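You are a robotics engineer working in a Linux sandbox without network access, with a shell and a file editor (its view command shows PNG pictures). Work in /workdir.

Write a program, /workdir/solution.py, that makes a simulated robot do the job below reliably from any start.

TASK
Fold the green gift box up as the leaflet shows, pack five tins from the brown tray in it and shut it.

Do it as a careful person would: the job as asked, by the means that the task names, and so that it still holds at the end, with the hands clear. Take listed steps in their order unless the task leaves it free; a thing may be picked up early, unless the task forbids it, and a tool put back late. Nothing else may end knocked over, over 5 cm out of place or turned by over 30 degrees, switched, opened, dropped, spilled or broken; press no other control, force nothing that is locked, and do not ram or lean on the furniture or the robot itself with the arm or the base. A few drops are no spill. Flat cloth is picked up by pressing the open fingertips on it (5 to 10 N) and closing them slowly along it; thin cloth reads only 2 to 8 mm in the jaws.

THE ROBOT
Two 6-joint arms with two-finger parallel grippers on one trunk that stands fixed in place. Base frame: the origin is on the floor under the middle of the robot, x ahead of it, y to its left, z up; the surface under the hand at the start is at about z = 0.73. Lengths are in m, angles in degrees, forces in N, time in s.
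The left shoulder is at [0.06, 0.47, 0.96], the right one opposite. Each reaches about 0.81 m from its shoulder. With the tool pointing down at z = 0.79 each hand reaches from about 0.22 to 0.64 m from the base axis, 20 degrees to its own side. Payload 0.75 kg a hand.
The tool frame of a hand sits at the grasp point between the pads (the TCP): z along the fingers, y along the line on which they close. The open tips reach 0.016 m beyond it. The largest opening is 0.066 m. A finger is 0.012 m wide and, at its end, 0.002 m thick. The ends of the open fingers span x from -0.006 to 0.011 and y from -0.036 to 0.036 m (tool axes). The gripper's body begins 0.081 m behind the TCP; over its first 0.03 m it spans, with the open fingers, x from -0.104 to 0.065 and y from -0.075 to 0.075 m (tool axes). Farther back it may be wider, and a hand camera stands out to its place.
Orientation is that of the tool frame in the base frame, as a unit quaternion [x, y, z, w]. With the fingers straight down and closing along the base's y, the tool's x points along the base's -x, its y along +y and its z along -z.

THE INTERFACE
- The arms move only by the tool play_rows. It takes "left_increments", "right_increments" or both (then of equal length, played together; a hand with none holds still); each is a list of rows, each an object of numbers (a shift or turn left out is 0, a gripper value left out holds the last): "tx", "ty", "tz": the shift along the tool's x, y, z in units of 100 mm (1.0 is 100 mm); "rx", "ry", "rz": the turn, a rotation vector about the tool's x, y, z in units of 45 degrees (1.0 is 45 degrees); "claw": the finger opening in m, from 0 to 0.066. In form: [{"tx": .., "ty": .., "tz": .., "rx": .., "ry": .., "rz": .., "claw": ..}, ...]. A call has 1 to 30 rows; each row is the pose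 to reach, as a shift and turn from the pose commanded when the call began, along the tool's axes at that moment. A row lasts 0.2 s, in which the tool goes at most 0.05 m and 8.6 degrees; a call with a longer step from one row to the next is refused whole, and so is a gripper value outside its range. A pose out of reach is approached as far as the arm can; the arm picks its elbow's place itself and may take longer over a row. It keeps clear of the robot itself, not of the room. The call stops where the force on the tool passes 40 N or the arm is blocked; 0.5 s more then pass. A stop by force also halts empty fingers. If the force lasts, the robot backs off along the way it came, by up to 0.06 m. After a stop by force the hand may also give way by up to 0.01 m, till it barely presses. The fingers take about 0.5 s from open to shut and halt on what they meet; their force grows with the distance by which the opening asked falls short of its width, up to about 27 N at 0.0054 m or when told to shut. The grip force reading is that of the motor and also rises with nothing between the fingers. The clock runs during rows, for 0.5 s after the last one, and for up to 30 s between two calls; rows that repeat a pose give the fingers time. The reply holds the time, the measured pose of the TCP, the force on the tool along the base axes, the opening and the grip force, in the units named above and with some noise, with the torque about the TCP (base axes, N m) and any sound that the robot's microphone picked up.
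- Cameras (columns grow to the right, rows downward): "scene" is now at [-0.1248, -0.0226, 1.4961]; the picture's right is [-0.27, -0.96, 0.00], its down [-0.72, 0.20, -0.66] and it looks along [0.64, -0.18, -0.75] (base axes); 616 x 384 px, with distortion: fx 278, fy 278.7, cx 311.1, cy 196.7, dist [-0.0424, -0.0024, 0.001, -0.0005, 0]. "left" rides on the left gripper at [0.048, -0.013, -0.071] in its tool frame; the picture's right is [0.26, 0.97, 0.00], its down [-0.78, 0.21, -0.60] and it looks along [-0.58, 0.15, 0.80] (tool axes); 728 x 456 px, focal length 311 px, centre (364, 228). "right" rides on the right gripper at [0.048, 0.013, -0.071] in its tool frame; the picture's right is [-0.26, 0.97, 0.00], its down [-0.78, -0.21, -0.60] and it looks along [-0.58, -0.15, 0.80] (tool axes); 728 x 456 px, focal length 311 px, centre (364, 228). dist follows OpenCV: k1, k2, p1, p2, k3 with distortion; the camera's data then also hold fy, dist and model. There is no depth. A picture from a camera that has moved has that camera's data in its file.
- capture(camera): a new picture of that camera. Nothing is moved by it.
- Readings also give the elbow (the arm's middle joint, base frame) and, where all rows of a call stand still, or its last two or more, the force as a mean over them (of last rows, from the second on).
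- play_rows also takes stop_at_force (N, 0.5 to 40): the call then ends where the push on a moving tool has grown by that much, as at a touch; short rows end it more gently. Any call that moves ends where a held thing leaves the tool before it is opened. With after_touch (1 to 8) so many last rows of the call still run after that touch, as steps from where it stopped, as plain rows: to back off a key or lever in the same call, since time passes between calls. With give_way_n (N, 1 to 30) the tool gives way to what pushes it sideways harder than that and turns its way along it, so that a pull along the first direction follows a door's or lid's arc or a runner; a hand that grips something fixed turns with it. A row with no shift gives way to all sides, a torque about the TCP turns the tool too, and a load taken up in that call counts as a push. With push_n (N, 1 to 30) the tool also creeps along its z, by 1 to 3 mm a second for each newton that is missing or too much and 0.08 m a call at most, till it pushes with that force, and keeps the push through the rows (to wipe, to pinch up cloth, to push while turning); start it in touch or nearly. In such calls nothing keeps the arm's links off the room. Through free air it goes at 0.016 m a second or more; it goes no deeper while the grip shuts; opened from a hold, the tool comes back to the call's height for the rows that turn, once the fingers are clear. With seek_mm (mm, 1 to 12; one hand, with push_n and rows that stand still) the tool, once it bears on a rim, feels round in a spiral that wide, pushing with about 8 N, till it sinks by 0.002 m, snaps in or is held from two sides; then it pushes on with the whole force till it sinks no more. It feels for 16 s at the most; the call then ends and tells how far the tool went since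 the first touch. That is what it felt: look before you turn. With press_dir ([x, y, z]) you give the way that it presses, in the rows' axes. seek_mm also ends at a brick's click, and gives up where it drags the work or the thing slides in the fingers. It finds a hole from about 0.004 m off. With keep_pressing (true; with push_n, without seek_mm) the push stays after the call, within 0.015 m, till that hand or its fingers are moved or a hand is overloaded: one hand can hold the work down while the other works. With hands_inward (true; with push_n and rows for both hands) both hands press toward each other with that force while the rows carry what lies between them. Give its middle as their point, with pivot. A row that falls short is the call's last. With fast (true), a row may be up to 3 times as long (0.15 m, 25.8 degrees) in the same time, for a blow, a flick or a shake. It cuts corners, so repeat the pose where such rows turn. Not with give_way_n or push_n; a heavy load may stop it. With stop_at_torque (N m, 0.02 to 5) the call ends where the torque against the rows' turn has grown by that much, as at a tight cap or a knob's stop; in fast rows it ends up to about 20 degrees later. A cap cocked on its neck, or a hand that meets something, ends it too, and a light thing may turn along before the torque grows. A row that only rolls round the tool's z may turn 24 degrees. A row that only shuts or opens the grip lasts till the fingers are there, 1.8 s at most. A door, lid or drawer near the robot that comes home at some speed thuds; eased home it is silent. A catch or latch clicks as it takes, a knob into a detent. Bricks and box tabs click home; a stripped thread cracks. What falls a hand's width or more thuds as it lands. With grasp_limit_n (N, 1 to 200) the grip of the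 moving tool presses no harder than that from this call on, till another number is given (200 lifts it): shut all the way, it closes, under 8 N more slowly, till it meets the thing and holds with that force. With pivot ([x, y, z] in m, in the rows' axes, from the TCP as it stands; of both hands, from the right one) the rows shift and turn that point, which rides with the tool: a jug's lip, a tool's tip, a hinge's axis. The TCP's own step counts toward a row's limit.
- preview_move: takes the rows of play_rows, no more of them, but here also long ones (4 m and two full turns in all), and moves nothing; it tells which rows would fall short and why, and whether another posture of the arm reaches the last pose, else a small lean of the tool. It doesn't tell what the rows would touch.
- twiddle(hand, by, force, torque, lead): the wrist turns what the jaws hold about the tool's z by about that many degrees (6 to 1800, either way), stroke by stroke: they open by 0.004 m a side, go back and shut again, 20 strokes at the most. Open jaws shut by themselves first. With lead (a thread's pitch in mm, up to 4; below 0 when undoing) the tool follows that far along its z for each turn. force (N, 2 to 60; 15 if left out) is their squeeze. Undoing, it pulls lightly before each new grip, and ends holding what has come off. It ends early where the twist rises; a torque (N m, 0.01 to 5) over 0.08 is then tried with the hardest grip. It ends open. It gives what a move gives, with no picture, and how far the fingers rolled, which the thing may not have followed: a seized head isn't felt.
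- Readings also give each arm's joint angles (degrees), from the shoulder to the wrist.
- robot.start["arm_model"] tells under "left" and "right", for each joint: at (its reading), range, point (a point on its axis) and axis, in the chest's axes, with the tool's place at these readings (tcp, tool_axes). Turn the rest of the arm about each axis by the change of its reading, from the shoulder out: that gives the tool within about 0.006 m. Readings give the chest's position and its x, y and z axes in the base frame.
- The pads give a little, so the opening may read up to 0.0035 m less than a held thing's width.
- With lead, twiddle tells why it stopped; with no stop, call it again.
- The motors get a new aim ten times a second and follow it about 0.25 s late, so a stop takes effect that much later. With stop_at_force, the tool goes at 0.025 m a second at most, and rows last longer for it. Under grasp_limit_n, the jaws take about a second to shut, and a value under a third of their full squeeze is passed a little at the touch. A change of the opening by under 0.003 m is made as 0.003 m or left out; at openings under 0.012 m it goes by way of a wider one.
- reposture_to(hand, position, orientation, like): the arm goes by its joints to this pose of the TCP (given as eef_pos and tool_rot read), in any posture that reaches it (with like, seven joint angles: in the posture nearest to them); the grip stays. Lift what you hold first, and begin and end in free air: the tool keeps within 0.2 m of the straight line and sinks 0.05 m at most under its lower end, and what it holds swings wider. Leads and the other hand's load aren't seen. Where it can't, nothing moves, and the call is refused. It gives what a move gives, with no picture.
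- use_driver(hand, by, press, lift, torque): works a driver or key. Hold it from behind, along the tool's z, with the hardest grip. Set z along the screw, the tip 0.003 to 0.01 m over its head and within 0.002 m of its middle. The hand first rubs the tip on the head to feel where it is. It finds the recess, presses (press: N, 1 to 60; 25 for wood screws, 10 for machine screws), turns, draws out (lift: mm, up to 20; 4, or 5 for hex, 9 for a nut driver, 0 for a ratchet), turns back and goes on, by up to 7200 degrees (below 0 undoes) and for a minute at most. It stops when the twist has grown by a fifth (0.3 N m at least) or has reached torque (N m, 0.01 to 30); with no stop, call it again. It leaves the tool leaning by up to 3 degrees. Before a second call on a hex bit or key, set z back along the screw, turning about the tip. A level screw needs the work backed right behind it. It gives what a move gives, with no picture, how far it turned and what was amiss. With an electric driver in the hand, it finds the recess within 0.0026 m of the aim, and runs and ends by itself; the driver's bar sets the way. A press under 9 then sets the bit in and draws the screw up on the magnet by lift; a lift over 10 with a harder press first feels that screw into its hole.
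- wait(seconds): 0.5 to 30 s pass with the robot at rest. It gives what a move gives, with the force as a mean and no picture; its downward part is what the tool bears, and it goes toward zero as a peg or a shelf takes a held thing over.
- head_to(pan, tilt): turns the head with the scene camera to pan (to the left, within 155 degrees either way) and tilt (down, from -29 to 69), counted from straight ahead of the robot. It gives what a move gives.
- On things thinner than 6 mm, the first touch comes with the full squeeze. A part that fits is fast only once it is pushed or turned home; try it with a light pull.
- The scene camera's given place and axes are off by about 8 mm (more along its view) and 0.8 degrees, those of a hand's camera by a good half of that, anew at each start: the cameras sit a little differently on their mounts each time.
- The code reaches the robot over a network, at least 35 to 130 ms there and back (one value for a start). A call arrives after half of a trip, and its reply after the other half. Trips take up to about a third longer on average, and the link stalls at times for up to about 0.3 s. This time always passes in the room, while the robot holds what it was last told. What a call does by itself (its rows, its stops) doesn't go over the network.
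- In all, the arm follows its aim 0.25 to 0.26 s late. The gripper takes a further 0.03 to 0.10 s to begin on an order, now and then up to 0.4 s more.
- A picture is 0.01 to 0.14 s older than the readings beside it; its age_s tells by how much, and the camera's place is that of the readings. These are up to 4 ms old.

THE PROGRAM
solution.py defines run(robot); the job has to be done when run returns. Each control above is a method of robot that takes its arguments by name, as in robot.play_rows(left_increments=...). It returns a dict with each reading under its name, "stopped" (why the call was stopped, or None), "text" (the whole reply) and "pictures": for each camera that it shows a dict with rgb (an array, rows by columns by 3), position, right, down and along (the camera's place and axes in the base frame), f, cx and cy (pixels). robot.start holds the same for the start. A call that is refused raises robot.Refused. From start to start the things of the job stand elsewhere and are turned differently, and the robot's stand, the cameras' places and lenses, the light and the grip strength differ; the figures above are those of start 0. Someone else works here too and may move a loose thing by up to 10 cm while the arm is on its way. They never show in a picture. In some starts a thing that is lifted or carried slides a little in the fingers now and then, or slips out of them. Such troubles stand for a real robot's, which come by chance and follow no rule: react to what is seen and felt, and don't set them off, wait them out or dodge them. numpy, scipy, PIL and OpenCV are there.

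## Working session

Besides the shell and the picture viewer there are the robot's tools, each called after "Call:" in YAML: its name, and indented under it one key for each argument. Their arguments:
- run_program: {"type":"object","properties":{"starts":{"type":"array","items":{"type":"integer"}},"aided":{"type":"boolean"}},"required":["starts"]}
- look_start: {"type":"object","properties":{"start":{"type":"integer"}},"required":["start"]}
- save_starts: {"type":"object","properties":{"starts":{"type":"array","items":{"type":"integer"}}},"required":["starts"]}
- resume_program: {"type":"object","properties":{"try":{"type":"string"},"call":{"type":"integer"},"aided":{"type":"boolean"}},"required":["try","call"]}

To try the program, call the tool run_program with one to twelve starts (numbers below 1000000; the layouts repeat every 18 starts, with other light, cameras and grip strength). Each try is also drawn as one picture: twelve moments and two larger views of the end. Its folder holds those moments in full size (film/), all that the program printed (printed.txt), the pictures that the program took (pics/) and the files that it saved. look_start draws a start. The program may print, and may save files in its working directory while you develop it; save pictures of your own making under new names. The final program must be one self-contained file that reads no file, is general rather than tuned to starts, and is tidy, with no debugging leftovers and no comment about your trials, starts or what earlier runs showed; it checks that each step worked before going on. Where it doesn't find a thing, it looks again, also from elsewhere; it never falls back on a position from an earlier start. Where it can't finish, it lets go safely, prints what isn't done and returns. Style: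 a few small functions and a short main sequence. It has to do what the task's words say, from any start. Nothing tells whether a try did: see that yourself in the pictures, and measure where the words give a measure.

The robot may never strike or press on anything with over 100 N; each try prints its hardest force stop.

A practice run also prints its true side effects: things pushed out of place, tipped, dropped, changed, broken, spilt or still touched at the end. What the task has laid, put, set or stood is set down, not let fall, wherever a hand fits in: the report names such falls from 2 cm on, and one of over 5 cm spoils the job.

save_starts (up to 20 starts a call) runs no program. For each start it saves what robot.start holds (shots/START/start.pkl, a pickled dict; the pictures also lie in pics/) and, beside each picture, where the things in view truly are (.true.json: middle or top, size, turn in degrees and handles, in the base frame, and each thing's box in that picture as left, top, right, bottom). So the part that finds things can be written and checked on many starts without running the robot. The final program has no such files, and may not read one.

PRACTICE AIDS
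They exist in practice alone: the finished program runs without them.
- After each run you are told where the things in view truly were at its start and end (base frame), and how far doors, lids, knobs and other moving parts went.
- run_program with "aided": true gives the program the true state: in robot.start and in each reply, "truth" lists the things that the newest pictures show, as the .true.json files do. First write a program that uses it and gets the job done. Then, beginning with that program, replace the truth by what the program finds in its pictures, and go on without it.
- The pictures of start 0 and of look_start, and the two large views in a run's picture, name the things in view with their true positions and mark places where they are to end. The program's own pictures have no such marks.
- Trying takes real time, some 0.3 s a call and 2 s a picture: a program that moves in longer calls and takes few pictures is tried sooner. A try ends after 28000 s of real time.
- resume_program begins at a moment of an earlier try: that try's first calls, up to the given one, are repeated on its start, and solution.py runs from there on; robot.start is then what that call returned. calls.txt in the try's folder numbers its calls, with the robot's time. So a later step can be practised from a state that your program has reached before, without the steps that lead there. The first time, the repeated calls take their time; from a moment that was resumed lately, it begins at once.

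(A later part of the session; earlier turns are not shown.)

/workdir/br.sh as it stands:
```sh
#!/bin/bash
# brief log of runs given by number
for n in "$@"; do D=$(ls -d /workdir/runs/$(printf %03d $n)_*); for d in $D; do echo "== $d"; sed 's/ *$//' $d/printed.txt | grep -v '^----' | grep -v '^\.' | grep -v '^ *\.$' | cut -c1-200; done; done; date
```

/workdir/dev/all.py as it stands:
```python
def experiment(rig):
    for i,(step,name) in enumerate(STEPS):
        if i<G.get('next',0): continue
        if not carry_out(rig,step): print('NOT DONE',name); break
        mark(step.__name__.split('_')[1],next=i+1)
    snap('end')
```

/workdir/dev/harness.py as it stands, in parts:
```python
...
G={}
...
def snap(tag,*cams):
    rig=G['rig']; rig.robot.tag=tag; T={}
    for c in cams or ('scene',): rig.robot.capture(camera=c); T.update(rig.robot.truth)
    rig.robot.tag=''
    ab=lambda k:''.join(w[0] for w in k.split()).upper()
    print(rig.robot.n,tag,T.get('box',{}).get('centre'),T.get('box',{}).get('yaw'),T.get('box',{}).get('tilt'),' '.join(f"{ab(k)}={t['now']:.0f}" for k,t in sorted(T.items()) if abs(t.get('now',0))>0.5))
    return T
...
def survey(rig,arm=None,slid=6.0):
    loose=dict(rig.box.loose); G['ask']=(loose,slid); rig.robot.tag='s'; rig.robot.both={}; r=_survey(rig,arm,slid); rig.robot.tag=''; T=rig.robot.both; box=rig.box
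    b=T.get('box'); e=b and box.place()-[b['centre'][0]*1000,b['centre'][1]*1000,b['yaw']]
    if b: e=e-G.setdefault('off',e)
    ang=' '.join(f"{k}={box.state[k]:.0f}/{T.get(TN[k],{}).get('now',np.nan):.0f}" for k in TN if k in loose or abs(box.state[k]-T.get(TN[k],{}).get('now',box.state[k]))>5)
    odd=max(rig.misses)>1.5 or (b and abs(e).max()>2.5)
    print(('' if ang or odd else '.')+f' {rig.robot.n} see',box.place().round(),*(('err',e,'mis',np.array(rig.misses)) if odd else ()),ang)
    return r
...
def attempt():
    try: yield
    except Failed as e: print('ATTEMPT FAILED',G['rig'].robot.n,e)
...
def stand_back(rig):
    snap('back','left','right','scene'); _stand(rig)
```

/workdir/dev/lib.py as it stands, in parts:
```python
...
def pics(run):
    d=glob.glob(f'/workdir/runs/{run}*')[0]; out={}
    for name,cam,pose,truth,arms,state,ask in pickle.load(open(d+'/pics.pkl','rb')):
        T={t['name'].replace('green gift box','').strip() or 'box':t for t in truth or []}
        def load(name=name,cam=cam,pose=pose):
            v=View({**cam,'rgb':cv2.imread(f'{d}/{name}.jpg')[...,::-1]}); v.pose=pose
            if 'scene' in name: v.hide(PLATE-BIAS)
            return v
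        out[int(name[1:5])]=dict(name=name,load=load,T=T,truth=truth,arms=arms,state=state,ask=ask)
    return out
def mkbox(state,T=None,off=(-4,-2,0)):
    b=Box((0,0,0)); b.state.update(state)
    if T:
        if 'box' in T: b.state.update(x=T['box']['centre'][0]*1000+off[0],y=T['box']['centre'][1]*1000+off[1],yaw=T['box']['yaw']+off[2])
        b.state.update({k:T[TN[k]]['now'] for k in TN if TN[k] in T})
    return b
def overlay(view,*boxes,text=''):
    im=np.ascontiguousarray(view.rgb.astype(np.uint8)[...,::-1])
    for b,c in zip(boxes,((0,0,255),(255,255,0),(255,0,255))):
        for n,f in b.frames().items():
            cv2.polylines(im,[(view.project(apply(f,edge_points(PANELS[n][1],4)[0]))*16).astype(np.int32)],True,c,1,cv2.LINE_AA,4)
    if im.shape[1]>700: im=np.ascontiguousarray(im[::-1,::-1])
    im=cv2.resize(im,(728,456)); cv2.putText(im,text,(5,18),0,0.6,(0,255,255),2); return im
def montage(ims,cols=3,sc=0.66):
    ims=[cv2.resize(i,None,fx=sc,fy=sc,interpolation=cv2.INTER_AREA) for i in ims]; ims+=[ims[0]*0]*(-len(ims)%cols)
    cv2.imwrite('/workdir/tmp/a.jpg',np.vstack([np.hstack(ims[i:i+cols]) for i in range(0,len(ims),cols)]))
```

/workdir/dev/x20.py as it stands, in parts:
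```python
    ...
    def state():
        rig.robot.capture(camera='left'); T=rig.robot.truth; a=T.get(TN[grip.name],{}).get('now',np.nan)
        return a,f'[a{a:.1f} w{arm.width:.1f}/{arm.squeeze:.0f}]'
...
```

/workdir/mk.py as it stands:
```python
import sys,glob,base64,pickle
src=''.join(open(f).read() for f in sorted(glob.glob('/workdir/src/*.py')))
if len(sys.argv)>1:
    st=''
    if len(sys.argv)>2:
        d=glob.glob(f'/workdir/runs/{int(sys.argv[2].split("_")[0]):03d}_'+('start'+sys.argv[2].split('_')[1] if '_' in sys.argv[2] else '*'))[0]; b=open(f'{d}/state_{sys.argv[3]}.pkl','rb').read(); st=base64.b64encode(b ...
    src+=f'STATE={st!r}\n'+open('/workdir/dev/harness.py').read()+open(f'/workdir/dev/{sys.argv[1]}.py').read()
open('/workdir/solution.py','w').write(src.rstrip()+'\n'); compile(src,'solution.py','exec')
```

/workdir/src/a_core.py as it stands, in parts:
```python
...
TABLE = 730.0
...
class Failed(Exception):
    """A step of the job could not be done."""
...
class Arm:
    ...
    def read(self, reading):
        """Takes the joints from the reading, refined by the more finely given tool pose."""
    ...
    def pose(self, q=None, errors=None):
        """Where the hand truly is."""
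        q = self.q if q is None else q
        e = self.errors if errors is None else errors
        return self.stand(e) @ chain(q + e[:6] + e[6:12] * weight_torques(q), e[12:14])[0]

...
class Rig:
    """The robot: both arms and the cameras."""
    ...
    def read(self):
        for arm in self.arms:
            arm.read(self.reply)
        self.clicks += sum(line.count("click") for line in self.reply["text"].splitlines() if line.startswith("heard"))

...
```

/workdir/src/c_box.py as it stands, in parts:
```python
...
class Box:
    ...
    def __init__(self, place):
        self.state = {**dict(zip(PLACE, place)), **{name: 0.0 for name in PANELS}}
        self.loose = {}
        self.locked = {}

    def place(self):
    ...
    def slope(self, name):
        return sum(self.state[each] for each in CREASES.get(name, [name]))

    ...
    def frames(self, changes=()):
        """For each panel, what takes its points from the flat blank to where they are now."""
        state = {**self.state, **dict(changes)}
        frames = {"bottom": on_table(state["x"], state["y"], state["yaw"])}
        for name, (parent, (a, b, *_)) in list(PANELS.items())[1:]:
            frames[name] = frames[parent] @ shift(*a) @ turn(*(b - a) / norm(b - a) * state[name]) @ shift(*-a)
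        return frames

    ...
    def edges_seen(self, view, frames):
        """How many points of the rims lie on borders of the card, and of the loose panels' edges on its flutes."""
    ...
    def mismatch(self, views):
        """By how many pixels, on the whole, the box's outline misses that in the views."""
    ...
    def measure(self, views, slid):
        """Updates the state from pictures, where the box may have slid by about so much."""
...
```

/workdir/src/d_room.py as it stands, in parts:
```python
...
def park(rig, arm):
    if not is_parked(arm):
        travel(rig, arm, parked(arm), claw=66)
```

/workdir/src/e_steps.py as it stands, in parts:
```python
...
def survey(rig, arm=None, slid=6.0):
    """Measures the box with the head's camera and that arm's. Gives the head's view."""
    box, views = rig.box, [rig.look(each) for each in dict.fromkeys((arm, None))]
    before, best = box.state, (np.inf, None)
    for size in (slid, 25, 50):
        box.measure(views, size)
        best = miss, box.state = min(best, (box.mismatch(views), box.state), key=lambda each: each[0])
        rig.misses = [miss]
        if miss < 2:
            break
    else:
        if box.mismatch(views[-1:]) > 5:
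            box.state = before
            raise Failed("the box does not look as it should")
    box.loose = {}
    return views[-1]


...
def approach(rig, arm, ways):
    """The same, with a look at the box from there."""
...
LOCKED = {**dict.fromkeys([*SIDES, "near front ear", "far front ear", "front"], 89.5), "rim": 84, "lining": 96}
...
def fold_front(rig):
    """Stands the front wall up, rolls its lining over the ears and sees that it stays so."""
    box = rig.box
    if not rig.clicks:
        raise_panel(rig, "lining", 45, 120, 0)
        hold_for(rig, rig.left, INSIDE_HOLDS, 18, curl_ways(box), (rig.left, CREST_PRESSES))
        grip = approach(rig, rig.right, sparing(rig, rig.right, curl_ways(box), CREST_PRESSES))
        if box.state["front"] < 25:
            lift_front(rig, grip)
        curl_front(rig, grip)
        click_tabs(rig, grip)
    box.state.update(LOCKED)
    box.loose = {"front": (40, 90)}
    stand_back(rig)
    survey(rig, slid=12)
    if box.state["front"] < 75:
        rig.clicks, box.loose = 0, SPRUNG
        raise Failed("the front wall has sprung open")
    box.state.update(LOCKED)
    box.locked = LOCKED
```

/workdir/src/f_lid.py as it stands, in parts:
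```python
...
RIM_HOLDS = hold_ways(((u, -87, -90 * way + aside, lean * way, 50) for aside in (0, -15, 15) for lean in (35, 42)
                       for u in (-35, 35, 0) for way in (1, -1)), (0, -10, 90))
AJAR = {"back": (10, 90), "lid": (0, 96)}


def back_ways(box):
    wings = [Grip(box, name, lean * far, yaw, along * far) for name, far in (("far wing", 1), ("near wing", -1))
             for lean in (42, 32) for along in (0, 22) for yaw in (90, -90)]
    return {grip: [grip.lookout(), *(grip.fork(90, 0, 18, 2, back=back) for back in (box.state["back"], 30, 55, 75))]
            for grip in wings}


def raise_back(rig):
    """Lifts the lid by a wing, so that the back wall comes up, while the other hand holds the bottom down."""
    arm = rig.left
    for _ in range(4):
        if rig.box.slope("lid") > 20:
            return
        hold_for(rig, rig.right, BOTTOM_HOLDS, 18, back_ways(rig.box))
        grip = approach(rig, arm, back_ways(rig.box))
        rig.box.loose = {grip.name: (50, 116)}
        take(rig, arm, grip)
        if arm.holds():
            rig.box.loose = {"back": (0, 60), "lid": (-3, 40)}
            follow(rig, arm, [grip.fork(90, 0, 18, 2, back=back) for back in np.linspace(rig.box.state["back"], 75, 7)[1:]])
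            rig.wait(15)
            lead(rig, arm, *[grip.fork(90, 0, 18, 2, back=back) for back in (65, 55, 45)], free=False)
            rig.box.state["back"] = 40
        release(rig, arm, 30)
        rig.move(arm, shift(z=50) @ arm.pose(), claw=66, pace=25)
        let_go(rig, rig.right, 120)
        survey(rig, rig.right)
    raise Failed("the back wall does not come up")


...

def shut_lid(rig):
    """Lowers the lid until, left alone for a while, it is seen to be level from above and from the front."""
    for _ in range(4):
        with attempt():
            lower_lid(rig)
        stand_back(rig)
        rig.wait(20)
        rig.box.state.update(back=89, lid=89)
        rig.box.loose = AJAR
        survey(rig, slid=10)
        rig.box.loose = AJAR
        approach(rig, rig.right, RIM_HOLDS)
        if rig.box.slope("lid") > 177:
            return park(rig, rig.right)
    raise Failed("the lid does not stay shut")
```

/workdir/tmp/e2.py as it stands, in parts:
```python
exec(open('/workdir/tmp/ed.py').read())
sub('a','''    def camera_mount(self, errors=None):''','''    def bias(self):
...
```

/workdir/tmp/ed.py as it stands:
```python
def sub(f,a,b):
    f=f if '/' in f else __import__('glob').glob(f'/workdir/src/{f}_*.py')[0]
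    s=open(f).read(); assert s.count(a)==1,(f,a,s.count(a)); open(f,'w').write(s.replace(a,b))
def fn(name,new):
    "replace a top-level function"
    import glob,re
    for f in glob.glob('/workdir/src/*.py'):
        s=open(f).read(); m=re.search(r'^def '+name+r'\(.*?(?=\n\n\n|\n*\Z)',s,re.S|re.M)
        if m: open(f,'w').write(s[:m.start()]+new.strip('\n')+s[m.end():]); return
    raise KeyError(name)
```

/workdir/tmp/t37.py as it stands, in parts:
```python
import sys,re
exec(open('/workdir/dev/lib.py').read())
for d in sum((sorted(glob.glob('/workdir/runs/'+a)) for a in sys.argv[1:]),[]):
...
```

```bash
cd /workdir && cat > tmp/t38.py <<'E'
import sys
exec(open('/workdir/dev/lib.py').read())
def surv(b,views,slid):
    best=(np.inf,None)
    for size in (slid,25,50):
        b.measure(views,size); best=miss,b.state=min(best,(b.mismatch(views),b.state),key=lambda e:e[0])
        if miss<2: break
    b.loose={}; return miss
ims=[]
for d in sum((sorted(glob.glob('/workdir/runs/'+a)) for a in sys.argv[1:]),[]):
    run=d.split('/')[-1]; P=pics(run+'/'[:0]) if len(glob.glob(d+'*'))==1 else None
    if not P: continue
    ns=[n for n,p in P.items() if p['ask'] and p['ask'][0].get('lid')==(0,96)]
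    if len(ns)<2: continue
    n0,n1=ns[:2]; b=mkbox({**P[n0]['state'],'back':88,'lid':92}); b.locked={**LOCKED,'back':88}
    v0=P[n0]['load'](); m0=surv(b,[v0],10)
    V=[P[n1]['load'](),P[n1+1]['load']()]; b.loose={'lid':(60,96)}; m=surv(b,V,6)
    b.loose={'lid':0}
    sc=[sum(b.edges_seen(v,b.frames({'lid':a}))*220/(v.pose[2,3]-TABLE) for v in V) for a in range(74,99,3)]
    print(run,round(m0,1),round(m,1),round(b.state['lid']),P[n1]['T'].get('lid',{}).get('now'),np.round(sc).astype(int),flush=True)
    if '126' in run or '130' in run: ims+=[overlay(v0,b),overlay(V[0],b)]
if ims: montage(ims,2,0.9)
E
(python3 tmp/t38.py '072_*' > tmp/o1.txt 2>&1 & python3 tmp/t38.py '071_*' > tmp/o2.txt 2>&1; wait; cat tmp/o1.txt tmp/o2.txt)
```

```text
072_start126 1.8 2.8 92 93.3 [176 187 195 218 249 290 407 344 306]
072_start127 1.0 0.4 92 94.6 [136 118 142 138 161 259 372 311 283]
072_start130 1.2 0.4 92 94.6 [112  86  91  87 130 215 335 280 252]
072_start131 0.9 0.5 92 94.0 [116 128 143 163 205 236 382 307 279]
072_start133 2.0 0.3 92 93.4 [103 117 116 117 153 243 341 281 251]
072_start135 1.2 0.4 92 94.5 [ 87  89  99  85 107 173 311 258 228]
072_start136 0.9 0.3 93 94.4 [126 114 112  94 143 213 290 253 225]
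072_start137 0.6 0.2 92 94.5 [129 127 132 124 168 250 361 300 269]
072_start139 0.6 0.2 92 94.4 [114 143 136 155 171 274 368 296 271]
072_start141 0.7 0.2 92 94.6 [115 130 126 122 144 239 335 283 249]
072_start142 0.8 0.3 93 92.9 [113 118 141 159 193 223 352 294 257]
072_start143 1.3 0.4 92 93.3 [120 123 123 133 150 253 366 299 273]
071_start102 1.1 0.3 92 93.7 [118 122 117 129 147 236 354 287 258]
071_start104 1.1 0.5 93 93.3 [127 163 147 172 203 256 384 327 293]
071_start107 1.0 0.4 92 94.6 [151 167 161 205 231 253 404 324 297]
071_start110 0.8 0.3 92 94.2 [106 130 159 168 200 259 375 317 287]
071_start111 1.0 0.7 92 94.3 [109 161 143 177 189 249 402 347 297]
071_start114 0.9 0.3 93 93.8 [131 146 165 187 225 267 382 317 288]
071_start115 1.1 0.3 92 94.5 [166 177 182 211 244 305 419 345 316]
071_start116 1.0 0.3 92 93.1 [134 179 161 184 230 295 409 326 298]
071_start117 1.1 0.6 91 94.5 [ 91 108 112  90 125 216 322 265 236]
```

View /workdir/tmp/a.jpg

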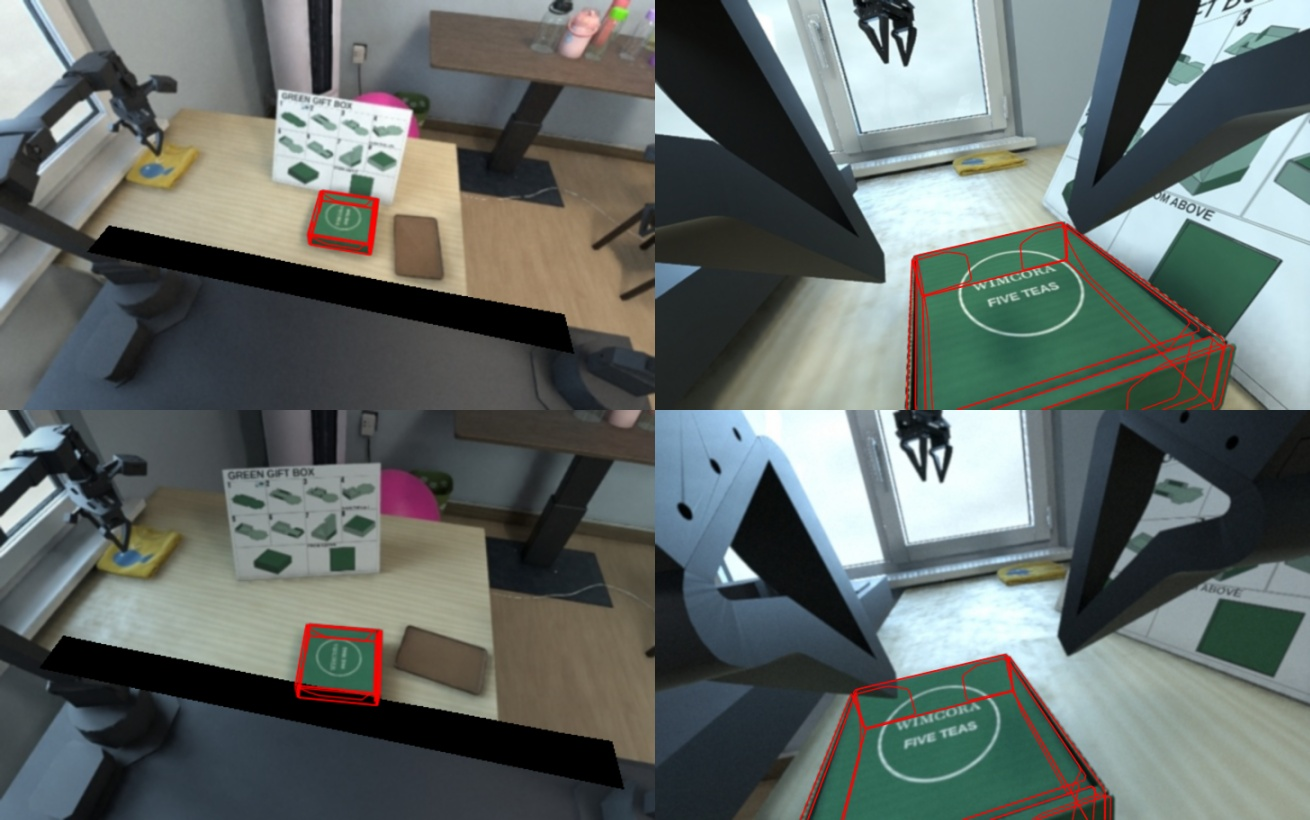

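```bash
cd /workdir && cp -r src old/src11 && cat > tmp/e1.py <<'E'
exec(open('/workdir/tmp/ed.py').read())
fn('shut_lid','''
def lid_is_shut(rig):
    """Measures the lid from above and from the front."""
    box = rig.box
    box.state.update(back=88, lid=92)
    box.loose, box.locked = {}, {*LOCKED, "back"}
    with attempt():
        survey(rig, slid=10)
        box.loose = {"lid": (60, 96)}
        approach(rig, rig.right, RIM_HOLDS)
    if box.misfit > 5 or box.state["lid"] < 70:
        box.loose = {"back": (10, 90), "lid": (0, 96)}
        survey(rig, rig.right, 10)
    return box.slope("lid") > 177


def shut_lid(rig):
    """Lowers the lid until, left alone for a while, it stays shut."""
    for _ in range(4):
        with attempt():
            lower_lid(rig)
        stand_back(rig)
        rig.wait(20)
        if lid_is_shut(rig):
            return park(rig, rig.right)
    raise Failed("the lid does not stay shut")
''')
sub('f','''AJAR = {"back": (10, 90), "lid": (0, 96)}
''','')
sub('e','''        best = miss, box.state = min(best, (box.mismatch(views), box.state), key=lambda each: each[0])
        rig.misses = [miss]
        if miss < 2:''','''        best = box.misfit, box.state = min(best, (box.mismatch(views), box.state), key=lambda each: each[0])
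        if box.misfit < 2:''')
sub('e','box.locked = LOCKED','box.locked = set(LOCKED)')
sub('c','''        self.locked = {}
''','''        self.locked = set()
        self.misfit = 0.0
''')
sub('f','(box.state["back"], 30, 55, 75))]','(box.state["back"], 30, 60, 86))]')
sub('f','np.linspace(rig.box.state["back"], 75, 7)[1:]])\n            rig.wait(15)','np.linspace(rig.box.state["back"], 86, 8)[1:]])\n            rig.wait(25)')
sub('f','for back in (65, 55, 45)], free=False)','for back in (75, 63, 52)], free=False)')
s=open('dev/harness.py').read().replace('max(rig.misses)','box.misfit').replace("np.array(rig.misses)","round(box.misfit,1)")
s=s.replace("if k in loose or abs(","if k in loose or k not in box.locked and abs(")
open('dev/harness.py','w').write(s)
E
python3 tmp/e1.py
(python3 tmp/t3.py 072_start{131,133,126,139} > tmp/o1.txt 2>&1 & python3 tmp/t3.py 072_start{135,130,142} 071_start113 > tmp/o2.txt 2>&1; wait; cat tmp/o1.txt tmp/o2.txt | sed 's/ |.*| ff/ ff/')
cat > dev/lidtest.py <<'E'
_lower=lower_lid
def lower_lid(rig):
    G['k']=k=G.get('k',0)+1
    global follow,bear_on
    f,b=follow,bear_on
    def no(*a,**kw): raise Failed('sabotage')
    if k==1: follow=no
    if k==2: bear_on=lambda rig,arm,*a,**kw: no() if arm is rig.left else b(rig,arm,*a,**kw)
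    try: _lower(rig)
    finally: follow,bear_on=f,b
_wait=Rig.wait
def wait(self,s):
    _wait(self,s)
    if s==25: snap('held','right','scene')
Rig.wait=wait
E
cat dev/all.py >> dev/lidtest.py; python3 mk.py lidtest 72_131 flap
```

```text
072_start131 ff 22 | back -84>13 314,148,8 | lid 31 13 s
072_start133 ff 22 | back -23>16 314,134,-8 | lid 23 13 s
072_start126 ff 22 | back 8 | lid 37 7 s
072_start139 ff 22 | back -14>18 407,96,-11 | lid 30 14 s
072_start135 ff 24 | back -61>15 324,134,-8 | lid 23 10 s
072_start130 ff 22 | back -56>18 375,92,-13 | lid 25 15 s
072_start142 ff 23 | back 10 | lid 37 12 s
071_start113 ff 24 | back -141>14 322,134,-36 | lid 13 12 s
resume 072_start131 518
```

Call:
resume_program:
  try: "072_start131"
  call: 518
  aided: true

```text
start 131: the program ran to its end; ended at 1905 s after 432 calls; force stops 5, the hardest at 48 N; side effects: tin tray was pushed out of place; picture: runs/073_start131/film.png
truly, at the start (base frame, m): green gift box middle [0.356, 0.345, 0.731], turned 27.0 degrees; tin middle [0.418, 0.015, 0.749], turned 20.0 degrees; green gift box inside top [0.355, 0.346, 0.733], turned 27.0 degrees; tin middle [0.382, -0.047, 0.749], turned -30.0 degrees; tin middle [0.418, -0.109, 0.749], turned -55.0 degrees; tin middle [0.346, -0.11, 0.749], turned -80.0 degrees; tin middle [0.454, -0.047, 0.749], turned -5.0 degrees; brown tray middle [0.409, -0.063, 0.737], turned -30.0 degrees; green gift box right front ear middle [0.508, 0.289, 0.731], turned to -0.0 degrees (shut 90.0, open 0.0); green gift box right side middle [0.456, 0.395, 0.731], turned to 0.0 degrees (shut 90.0, open 0.0); green gift box front wall middle [0.408, 0.24, 0.731], turned to -0.0 degrees (shut 90.0, open 0.0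); green gift box wall top middle [0.421, 0.215, 0.731], turned to -0.0 degrees (shut 90.0, open 0.0); green gift box inner wall middle [0.433, 0.19, 0.731], turned to 0.0 degrees (shut 90.0, open 0.0); gift box leaflet middle [0.698, 0.223, 0.863], turned -96.0 degrees; green gift box right back ear middle [0.404, 0.498, 0.731], turned to 0.0 degrees (shut 90.0, open 0.0); green gift box left front ear middle [0.309, 0.19, 0.731], turned to -0.0 degrees (shut 90.0, open 0.0)
truly, at the end (base frame, m): green gift box middle [0.281, -0.168, 0.731], turned -13.0 degrees; tin middle [0.315, -0.121, 0.745], turned 16.0 degrees; green gift box inside top [0.282, -0.167, 0.733], turned -13.0 degrees; tin middle [0.259, -0.108, 0.745], turned 55.0 degrees; tin middle [0.28, -0.148, 0.745], turned 1.0 degrees; tin middle [0.298, -0.213, 0.745], turned -100.0 degrees; tin middle [0.238, -0.191, 0.745], turned -52.0 degrees; green gift box wall top middle [0.262, -0.255, 0.782], turned to 85.5 degrees (shut 90.0, open 0.0); green gift box front wall middle [0.261, -0.258, 0.757], turned to 89.4 degrees (shut 90.0, open 0.0); green gift box inner wall middle [0.262, -0.251, 0.757], turned to 93.6 degrees (shut 90.0, open 0.0)
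truly, parts that move: green gift box right front ear turns from 90 (shut) to 0 (open) degrees: -0 at the start, -1.7 to 140.1 on the way, 89.6 at the end; green gift box right side turns from 90 (shut) to 0 (open) degrees: 0 at the start, 0 to 135.3 on the way, 89.3 at the end; green gift box front wall turns from 90 (shut) to 0 (open) degrees: -0 at the start, -1.1 to 91.1 on the way, 89.4 at the end; green gift box wall top turns from 90 (shut) to 0 (open) degrees: -0 at the start, -1.5 to 90.6 on the way, 85.5 at the end; green gift box inner wall turns from 90 (shut) to 0 (open) degrees: 0 at the start, 0 to 122 on the way, 93.6 at the end; green gift box right back ear turns from 90 (shut) to 0 (open) degrees: 0 at the start, -1.3 to 140.3 on the way, 86.9 at the end; green gift box left front ear turns from 90 (shut) to 0 (open) degrees: -0 at the start, -0 to 139.9 on the way, 89.6 at the end; green gift box right lid wing turns from 90 (shut) to 0 (open) degrees: 0 at the start, 0 to 157.7 on the way, 85.3 at the end
                                                                                                                                                                                                                                                                                                                                                                                                                                                                                                                                                                                                                                                                                                                                                                                                                                                                                                                                                                                                                                                                                                                                                                                                                                                                                                                                                                                                             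                                                                                                                                                                                                                                                                                                                                                                                                                                                                                                                                                                                                                                                                                                                                                                                                                                                                                                                                                                                                                                                                                                                                                                                     .
```

```bash
cd /workdir && ./br.sh 73 | cut -c1-150 | head -60
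```

```text
== /workdir/runs/073_start131
SLIDE [373.8 272.  -18. ] -> [314.2 129.7 -37.5]
551 held [0.327, 0.134, 0.731] -38.0 0 BW=82 FW=89 IW=90 LBE=89 LLW=91 LS=89 L=4 LF=81 RBE=89 RS=89 WT=89
 557 see [317. 131. -38.] back=29/nan lid=5/-1
MARK back call 557 t 1049.1
 558 see [318. 131. -37.] err [0.6 1.4 1.7] mis 1.7 lid=5/-1
 561 see [317. 130. -37.] lid=6/-1
 583 see [317. 130. -37.] lid=5/-1
 593 see [318. 131. -36.] err [0.4 1.1 2.6] mis 0.8
 602 see [317. 130. -36.] lid=5/-1
 617 see [318. 131. -36.] lid=5/-1
 664 see [319. 133. -36.] err [2.2 3.7 2.6] mis 0.9 far back ear=89/84
 674 see [323. 138. -37.] err [6.4 8.7 1.7] mis 0.6 lid=6/-1 flap=88/81
MARK tins call 674 t 1231.5
 675 see [326. 141. -38.] err [ 8.5 11.2  1.2] mis 0.7 lid=8/-1 flap=88/81
 678 see [321. 136. -38.] err [3.9 6.8 0.9] mis 2.5 back=39/33 near back ear=91/84 far back ear=93/84
ATTEMPT FAILED 689 the box does not look as it should
ATTEMPT FAILED 689 sabotage
692 back [0.327, 0.134, 0.731] -37.0 0 BW=34 FW=89 IW=90 LBE=84 LS=89 RBE=84 RS=89 WT=89
ATTEMPT FAILED 700 the box does not look as it should
 702 see [326. 141. -38.] err [ 8.4 11.6 -0.4] mis 0.7 back=23/nan lid=24/-1 near back ear=91/84 near wing=95/90 far wing=92/86
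 705 see [317. 132. -38.] err [0.2 2.5 0.2] mis 0.8 far back ear=92/84
 716 see [314. 131. -37.] err [-2.1  1.3  0.3] mis 2.3 lid=71/71
ATTEMPT FAILED 723 sabotage
726 back [0.33, 0.14, 0.731] -34.0 0 FW=89 IW=90 LLW=90 LS=89 L=88 LF=91 RS=89 WT=89
 734 see [323. 136. -32.] err [2.7 0.8 3.2] mis 0.9
 737 see [319. 137. -34.] lid=87/87 flap=81/91
 740 see [320. 137. -34.] flap=81/91
ATTEMPT FAILED 744 the left arm: stopped in row 18 (left hand): the force on the tool passed its limit at 48 N (the readings are from after the stop);
747 back [0.313, 0.096, 0.731] -33.0 0 BW=54 FW=89 LBE=87 LLW=90 LS=89 L=55 LF=82 RLW=86 RS=89 WT=89
ATTEMPT FAILED 755 the box does not look as it should
 757 see [306. 100. -33.] err [3.  8.1 1.3] mis 1.8 back=62/nan lid=45/53
 760 see [307. 101. -33.] err [3.5 9.1 0.3] mis 1.4 lid=44/53
ATTEMPT FAILED 766 the left arm: stopped in row 22 (left hand): the force on the tool passed its limit at 42 N (the readings are from after the stop);
ATTEMPT FAILED 768 the left arm: stopped in row 14 (left hand): the force on the tool passed its limit at 40 N (the readings are from after the stop);
ATTEMPT FAILED 770 the box does not look as it should
ATTEMPT FAILED 777 the left arm: stopped in row 7 (left hand): the force on the tool passed its limit at 40 N (the readings are from after the stop); 
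ATTEMPT FAILED 782 the box does not look as it should
ATTEMPT FAILED 783 the right arm: stopped in row 5 (right hand): the force on the tool passed its limit at 40 N (the readings are from after the stop)
786 back [0.291, -0.001, 0.731] -23.0 0 BW=63 FW=89 IW=92 LBE=94 LLW=84 LS=89 L=60 LF=89 RLW=85 RS=89 WT=87
 794 see [299.  38. -18.] err [16.7 44.1  6.1] mis 4.6
 797 see [302.  35. -14.] err [20.  41.5  9.5] mis 9.6 lid=88/52 near wing=90/84
 799 see [291.   5. -17.] err [ 8.8 11.1  6.5] mis 1.5 back=46/nan lid=65/52 near wing=90/84
Setback: the lid does not stay shut
802 back [0.292, -0.002, 0.731] -23.0 0 FW=89 LLW=84 LS=89 L=52 LF=82 RLW=85 RS=89 WT=87
 806 see [289.  11. -20.] err [ 6.5 17.7  3.8] mis 1.5
SLIDE [288.6  11.2 -20. ] -> [322.8 232.8 -38.8]
 809 see [275. -13. -24.] err [-5.6 -6.8  0. ] mis 1.2 lid=71/58 near wing=91/84 far back ear=93/87
 819 see [309. -26. -30.] err [18.9 20.5  8.2] mis 5.8 lid=71/53 near back ear=92/87 near wing=91/84 far back ear=93/87
SLIDE [309.  -26.  -29.5] -> [318.5 270.3 -38.8]
 825 see [283. -52. -37.] err [-6.6 -3.9  1.1] mis 6.1 lid=76/62 near wing=93/85
 836 see [276. -99. -12.] err [-4.3 21.   9.5] mis 4.5 lid=76/51 near back ear=92/86 near wing=94/87 far back ear=93/86
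SLIDE [275.8 -99.5 -12.3] -> [312.1 317.2 -38.8]
 839 see [ 273. -136.  -21.] err [ -7.5 -14.6   0.4] mis 8.4 lid=81/57 near wing=93/87
ATTEMPT FAILED 839 the left hand cannot reach [ 371. -116.  765.]
842 back [0.29, -0.117, 0.731] -21.0 0 BW=70 LBE=88 LLW=87 LS=90 L=57 LF=81 RBE=89 RLW=85 RS=89 WT=86
 847 see [291. -93. -22.] err [11.1 28.7  0. ] mis 4.3
 850 see [291. -93. -21.] err [10.8 28.7  0.3] mis 8.3 lid=91/52 near wing=93/87 far back ear=93/87
 852 see [ 277. -124.  -22.] err [-2.8 -2.6  0.3] mis 0.4 back=44/nan lid=60/52 flap=75/81 far back ear=93/87
SLIDE [ 277.3 -124.   -21.5] -> [312.1 317.2 -38.8]
```

```bash
cd /workdir && sed -n 1,85p src/b_vision.py; cat > tmp/t39.py <<'E'
exec(open('/workdir/dev/lib.py').read())
P=pics('073_start131'); ims=[]
for n in (675,677,678):
    v=P[n]['load'](); b=mkbox(P[678]['state']); ims.append(overlay(v,b))
for n in (675,677,678):
    v=P[n]['load'](); c=cv2.resize(((v.card+1)*127).astype(np.uint8),(728,456)); ims.append(np.dstack([c if n!=677 else c[::-1,::-1]]*3))
montage(ims,3,0.8)
E
python3 tmp/t39.py
```

```text
# ---------------------------------------------------------------- pictures

class View:
    """A picture with its camera."""

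    def __init__(self, picture):
        self.rgb = cv2.GaussianBlur(np.asarray(picture["rgb"], np.float32), (0, 0), 0.8)
        self.pose = shift(*np.multiply(picture["position"], 1000))
        self.pose[:3, :3] = Rotation.from_matrix(np.c_[picture["right"], picture["down"], picture["along"]]).as_matrix()
        self.focal = np.array([picture["f"], picture.get("fy", picture["f"])])
        self.centre = np.array([picture["cx"], picture["cy"]]) - 0.5
        self.dist = np.array(picture.get("dist", np.zeros(5)), float)
        r, g, b = self.rgb.transpose(2, 0, 1)
        self.green = np.min([(g - r) / (g + r + 12) / 0.13 - 0.3, (g - b) / (g + b + 12) / 0.04 + 0.3, g / 20 - 1], 0).clip(0, 1)
        self.red = np.clip((r - 1.5 * g + 0.5 * b - 22) / 16, 0, 1)
        # For or against card at each pixel; a dark hand or a red tin may hide it.
        self.vote = self.green - (1 - self.green) * np.clip((r - 70) / 30, 0, 1) * (1 - cv2.dilate(self.red, None, iterations=2))
        self.card = self.vote[::2, ::2].copy()

    def project(self, points, pose=None):
        local = apply(inv(self.pose if pose is None else pose), points)
        flat = np.clip(local[..., :2] / np.maximum(local[..., 2:], 1), -1.5, 1.5)
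        square = (flat**2).sum(-1, keepdims=True)
        k1, k2, p1, p2, k3 = self.dist
        radial = 1 + square * (k1 + square * (k2 + square * k3)) + 2 * (flat @ [p2, p1])[..., None]
        return (flat * radial + square * [p2, p1]) * self.focal + self.centre

    def hide(self, outline):
        """Leaves out what lies within the outline."""
        for image in (self.rgb, self.green, self.vote):
            cv2.fillPoly(image, [self.project(outline).round().astype(np.int32)], 0)
        self.card = self.vote[::2, ::2].copy()

    def sample(self, image, pixels):
        return map_coordinates(image, [pixels[..., 1], pixels[..., 0]], order=1, cval=np.nan)

    def from_above(self, image, xs, ys, z):
        """The image as a map of the level plane at height z; rows go with x and columns with y."""
        pixels = self.project(np.stack(np.meshgrid(xs, ys, [z], indexing="ij"), -1)[:, :, 0]).astype(np.float32)
        return cv2.remap(image.astype(np.float32), pixels[..., 0], pixels[..., 1], cv2.INTER_LINEAR)

    def find_edges(self, points, along, reach, pose=None, dark=False):
        """Looks across the given edges for the border of the green card, or of a dark finger.

        The card lies to the right of the way along. Gives which were found, their pixels and their normals.
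        """
        pixels = self.project(points, pose)
        normals = (self.project(points + along * 0.1, pose) - pixels)[:, ::-1] * [-1, 1]
        normals /= norm(normals, axis=1, keepdims=True) + 1e-12
        offsets = np.arange(-reach - 3, reach + 3.1, 0.5)
        lines = pixels[:, None] + normals[:, None] * offsets[:, None]
        r, g, green = (self.sample(image, lines) for image in (self.rgb[..., 0], self.rgb[..., 1], self.green))
        if dark:
            rise, fits = np.gradient(g, axis=1), g[:, 10:] > 1.3 * g[:, :-10]
        else:
            rise = np.gradient(r - g, axis=1)
            fits = (green[:, :-10] > 0.6) & (green[:, 10:] < 0.35) & (r[:, 10:] > 1.2 * r[:, :-10])
        rise = np.nan_to_num(rise).clip(0)
        score = rise[:, 5:-5] * fits * np.exp(-0.5 * (offsets[5:-5] / reach) ** 2)
        weights = rise**2 * (abs(offsets - offsets[5:-5][score.argmax(1), None]) < 2.6) + 1e-12
        offset = weights @ offsets / weights.sum(1) + 0.2
        return score.max(1) > 0.5, pixels + normals * offset[:, None], normals


def fit(model, guess, spread, reaches, start=None):
    """Adjusts parameters until the model's edges lie on those in the pictures.

    model(parameters) lists (view, camera pose, edge points, edge directions, dark).
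    Gives the parameters and, for each entry of that list, which points were found close by.
    """
    guess, spread = np.asarray(guess, float), np.asarray(spread, float)
    x = np.zeros(len(guess)) if start is None else (start - guess) / spread

    def misses(x):
        return [((view.project(points, pose) - pixels) * normals).sum(1)
                for (view, pose, points, _, _), (_, pixels, normals) in zip(model(guess + x * spread), found)]

    for reach in reaches:
        found = [view.find_edges(points, along() if callable(along) else along, reach, pose, dark)
                 for view, pose, points, along, dark in model(guess + x * spread)]
        seen = np.concatenate([each[0] for each in found])
        miss = np.concatenate(misses(x))[seen]
        slopes = np.array([(np.concatenate(misses(x + 1e-3 * e))[seen] - miss) / 1e-3 for e in np.eye(len(x))])
        step = np.zeros(len(x))
        for scale in reach * np.array([1, 0.5, 0.3, 0.2, 0.2, 0.2]):
```

View /workdir/tmp/a.jpg

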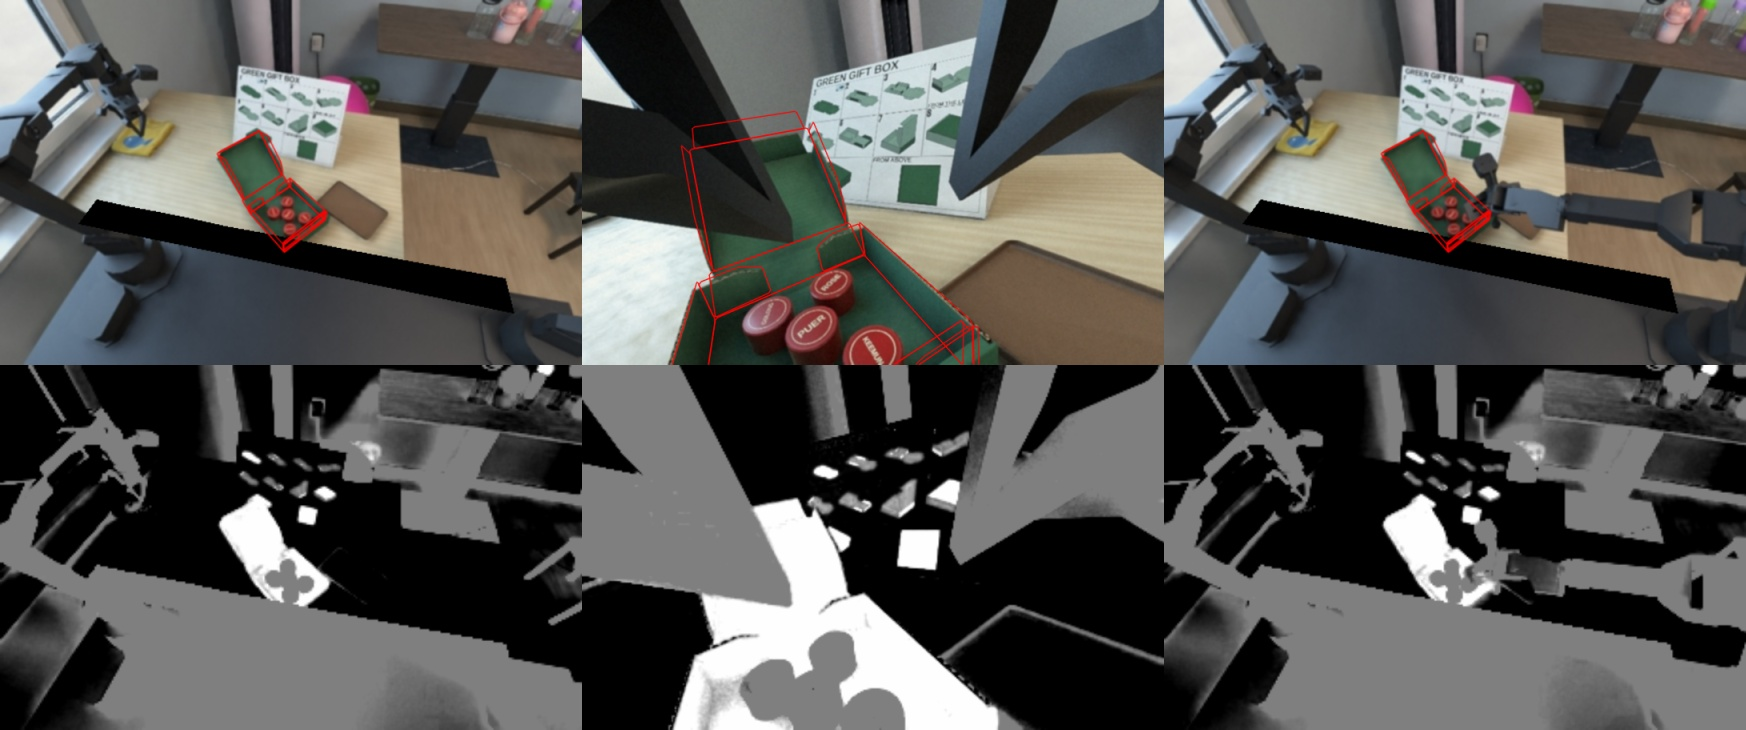

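```bash
cd /workdir; cat src/f_lid.py; cat dev/lidtest.py
```

```text
# ---------------------------------------------------------------- back wall and lid

BOTTOM_HOLDS = hold_ways((u, -33, -90 * way + aside, lean * way) for aside in (0, -20, 20) for u in (-35, 0)
                         for way, lean in ((1, 18), (-1, 18), (1, 8), (-1, 8)))
RIM_HOLDS = hold_ways(((u, -87, -90 * way + aside, lean * way, 50) for aside in (0, -15, 15) for lean in (35, 42)
                       for u in (-35, 35, 0) for way in (1, -1)), (0, -10, 90))


def back_ways(box):
    wings = [Grip(box, name, lean * far, yaw, along * far) for name, far in (("far wing", 1), ("near wing", -1))
             for lean in (42, 32) for along in (0, 22) for yaw in (90, -90)]
    return {grip: [grip.lookout(), *(grip.fork(90, 0, 18, 2, back=back) for back in (box.state["back"], 30, 60, 86))]
            for grip in wings}


def raise_back(rig):
    """Lifts the lid by a wing, so that the back wall comes up, while the other hand holds the bottom down."""
    arm = rig.left
    for _ in range(4):
        if rig.box.slope("lid") > 20:
            return
        hold_for(rig, rig.right, BOTTOM_HOLDS, 18, back_ways(rig.box))
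        grip = approach(rig, arm, back_ways(rig.box))
        rig.box.loose = {grip.name: (50, 116)}
        take(rig, arm, grip)
        if arm.holds():
            rig.box.loose = {"back": (0, 60), "lid": (-3, 40)}
            follow(rig, arm, [grip.fork(90, 0, 18, 2, back=back) for back in np.linspace(rig.box.state["back"], 86, 8)[1:]])
            rig.wait(25)
            lead(rig, arm, *[grip.fork(90, 0, 18, 2, back=back) for back in (75, 63, 52)], free=False)
            rig.box.state["back"] = 40
        release(rig, arm, 30)
        rig.move(arm, shift(z=50) @ arm.pose(), claw=66, pace=25)
        let_go(rig, rig.right, 120)
        survey(rig, rig.right)
    raise Failed("the back wall does not come up")


def behind_lid(box, slope, u, yaw, lean):
    """Shut fingers behind the lid's far end: against its corner while it leans back, later with their tips on it."""
    def outside(along):
        return apply(box.frame("lid", {"back": min(slope, 90), "lid": max(slope - 90, 0)}), (u, 141.5 + along, 0))

    tilt, face = abs(lean) * DEG, (90 - abs(lean) + (11 if lean > 0 else 20)) * DEG
    touch = outside(174) - 24 * np.array([0, np.cos(face), np.sin(face)]) if slope * DEG < face else outside(150)
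    middle = touch + 5 * np.array([0, np.cos(tilt), -np.sin(tilt)]) * np.clip((180 - abs(lean) - slope) / 20, -1, 1)
    return shift(*middle) @ turn(z=yaw) @ turn(y=180 + lean)


def lid_ways(box):
    slope = box.slope("lid")
    return {way: [shift(0, 25, 60) @ behind_lid(box, slope, *way),
                  *(behind_lid(box, each, *way) for each in np.linspace(slope, 180, 7))]
            for way in ((u, 90 * way, lean * way) for lean in (22, 32, 12) for u in (30, -30, 55) for way in (1, -1))}


def lower_lid(rig):
    """One hand pushes the lid over. The other holds the front wall down and then tucks the flap in."""
    left, right = rig.arms
    held = hold_for(rig, right, RIM_HOLDS, 14, lid_ways(rig.box))
    way = reach_for(rig, left, lid_ways(rig.box), claw=10)
    slope, frame = rig.box.slope("lid"), rig.box.pose()

    def push(*slopes):
        """Tells whether the lid went along."""
        with attempt():
            rig.move(left, *[frame @ behind_lid(rig.box, each, *way) for each in slopes], free=False)
        tell(rig, left, 'l')
        tell(rig, right, 'lid')
        return left.pose()[2, 3] < (frame @ behind_lid(rig.box, slopes[-1], *way))[2, 3] + 8

    lead(rig, left, shift(0, 25) @ behind_lid(rig.box, slope, *way), claw=10, pace=15)
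    push(*np.linspace(slope, 149, 12))
    for depth in (9, 12, 15, 12):
        lead(rig, right, shift(0, -3, 10) @ held, shift(0, -32, 14) @ held, free=False)
        push(156, 162)
        rig.box.state.update(back=90, lid=71)
        rig.box.loose = {"lid": (60, 78)}
        with attempt():
            survey(rig, right)
        follow(rig, right, [shift(0, depth, 16) @ held] * 3)
        if push(167, 171, 173):
            break
        push(156)
    else:
        raise Failed("the flap does not go in")
    lead(rig, right, shift(0, -20, 22) @ held, shift(0, -40, 100) @ held, free=False, pace=15)
    push(176)
    bear_on(rig, left, inv(rig.box.pose()) @ frame @ behind_lid(rig.box, 180, *way), 16)
    tell(rig, left, 'lid')
    rig.wait(25)
    let_go(rig, left)


def lid_is_shut(rig):
    """Measures the lid from above and from the front."""
    box = rig.box
    box.state.update(back=88, lid=92)
    box.loose, box.locked = {}, {*LOCKED, "back"}
    with attempt():
        survey(rig, slid=10)
        box.loose = {"lid": (60, 96)}
        approach(rig, rig.right, RIM_HOLDS)
    if box.misfit > 5 or box.state["lid"] < 70:
        box.loose = {"back": (10, 90), "lid": (0, 96)}
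        survey(rig, rig.right, 10)
    return box.slope("lid") > 177


def shut_lid(rig):
    """Lowers the lid until, left alone for a while, it stays shut."""
    for _ in range(4):
        with attempt():
            lower_lid(rig)
        stand_back(rig)
        rig.wait(20)
        if lid_is_shut(rig):
            return park(rig, rig.right)
    raise Failed("the lid does not stay shut")


_lower=lower_lid
def lower_lid(rig):
    G['k']=k=G.get('k',0)+1
    global follow,bear_on
    f,b=follow,bear_on
    def no(*a,**kw): raise Failed('sabotage')
    if k==1: follow=no
    if k==2: bear_on=lambda rig,arm,*a,**kw: no() if arm is rig.left else b(rig,arm,*a,**kw)
    try: _lower(rig)
    finally: follow,bear_on=f,b
_wait=Rig.wait
def wait(self,s):
    _wait(self,s)
    if s==25: snap('held','right','scene')
Rig.wait=wait
def experiment(rig):
    for i,(step,name) in enumerate(STEPS):
        if i<G.get('next',0): continue
        if not carry_out(rig,step): print('NOT DONE',name); break
        mark(step.__name__.split('_')[1],next=i+1)
    snap('end')
```

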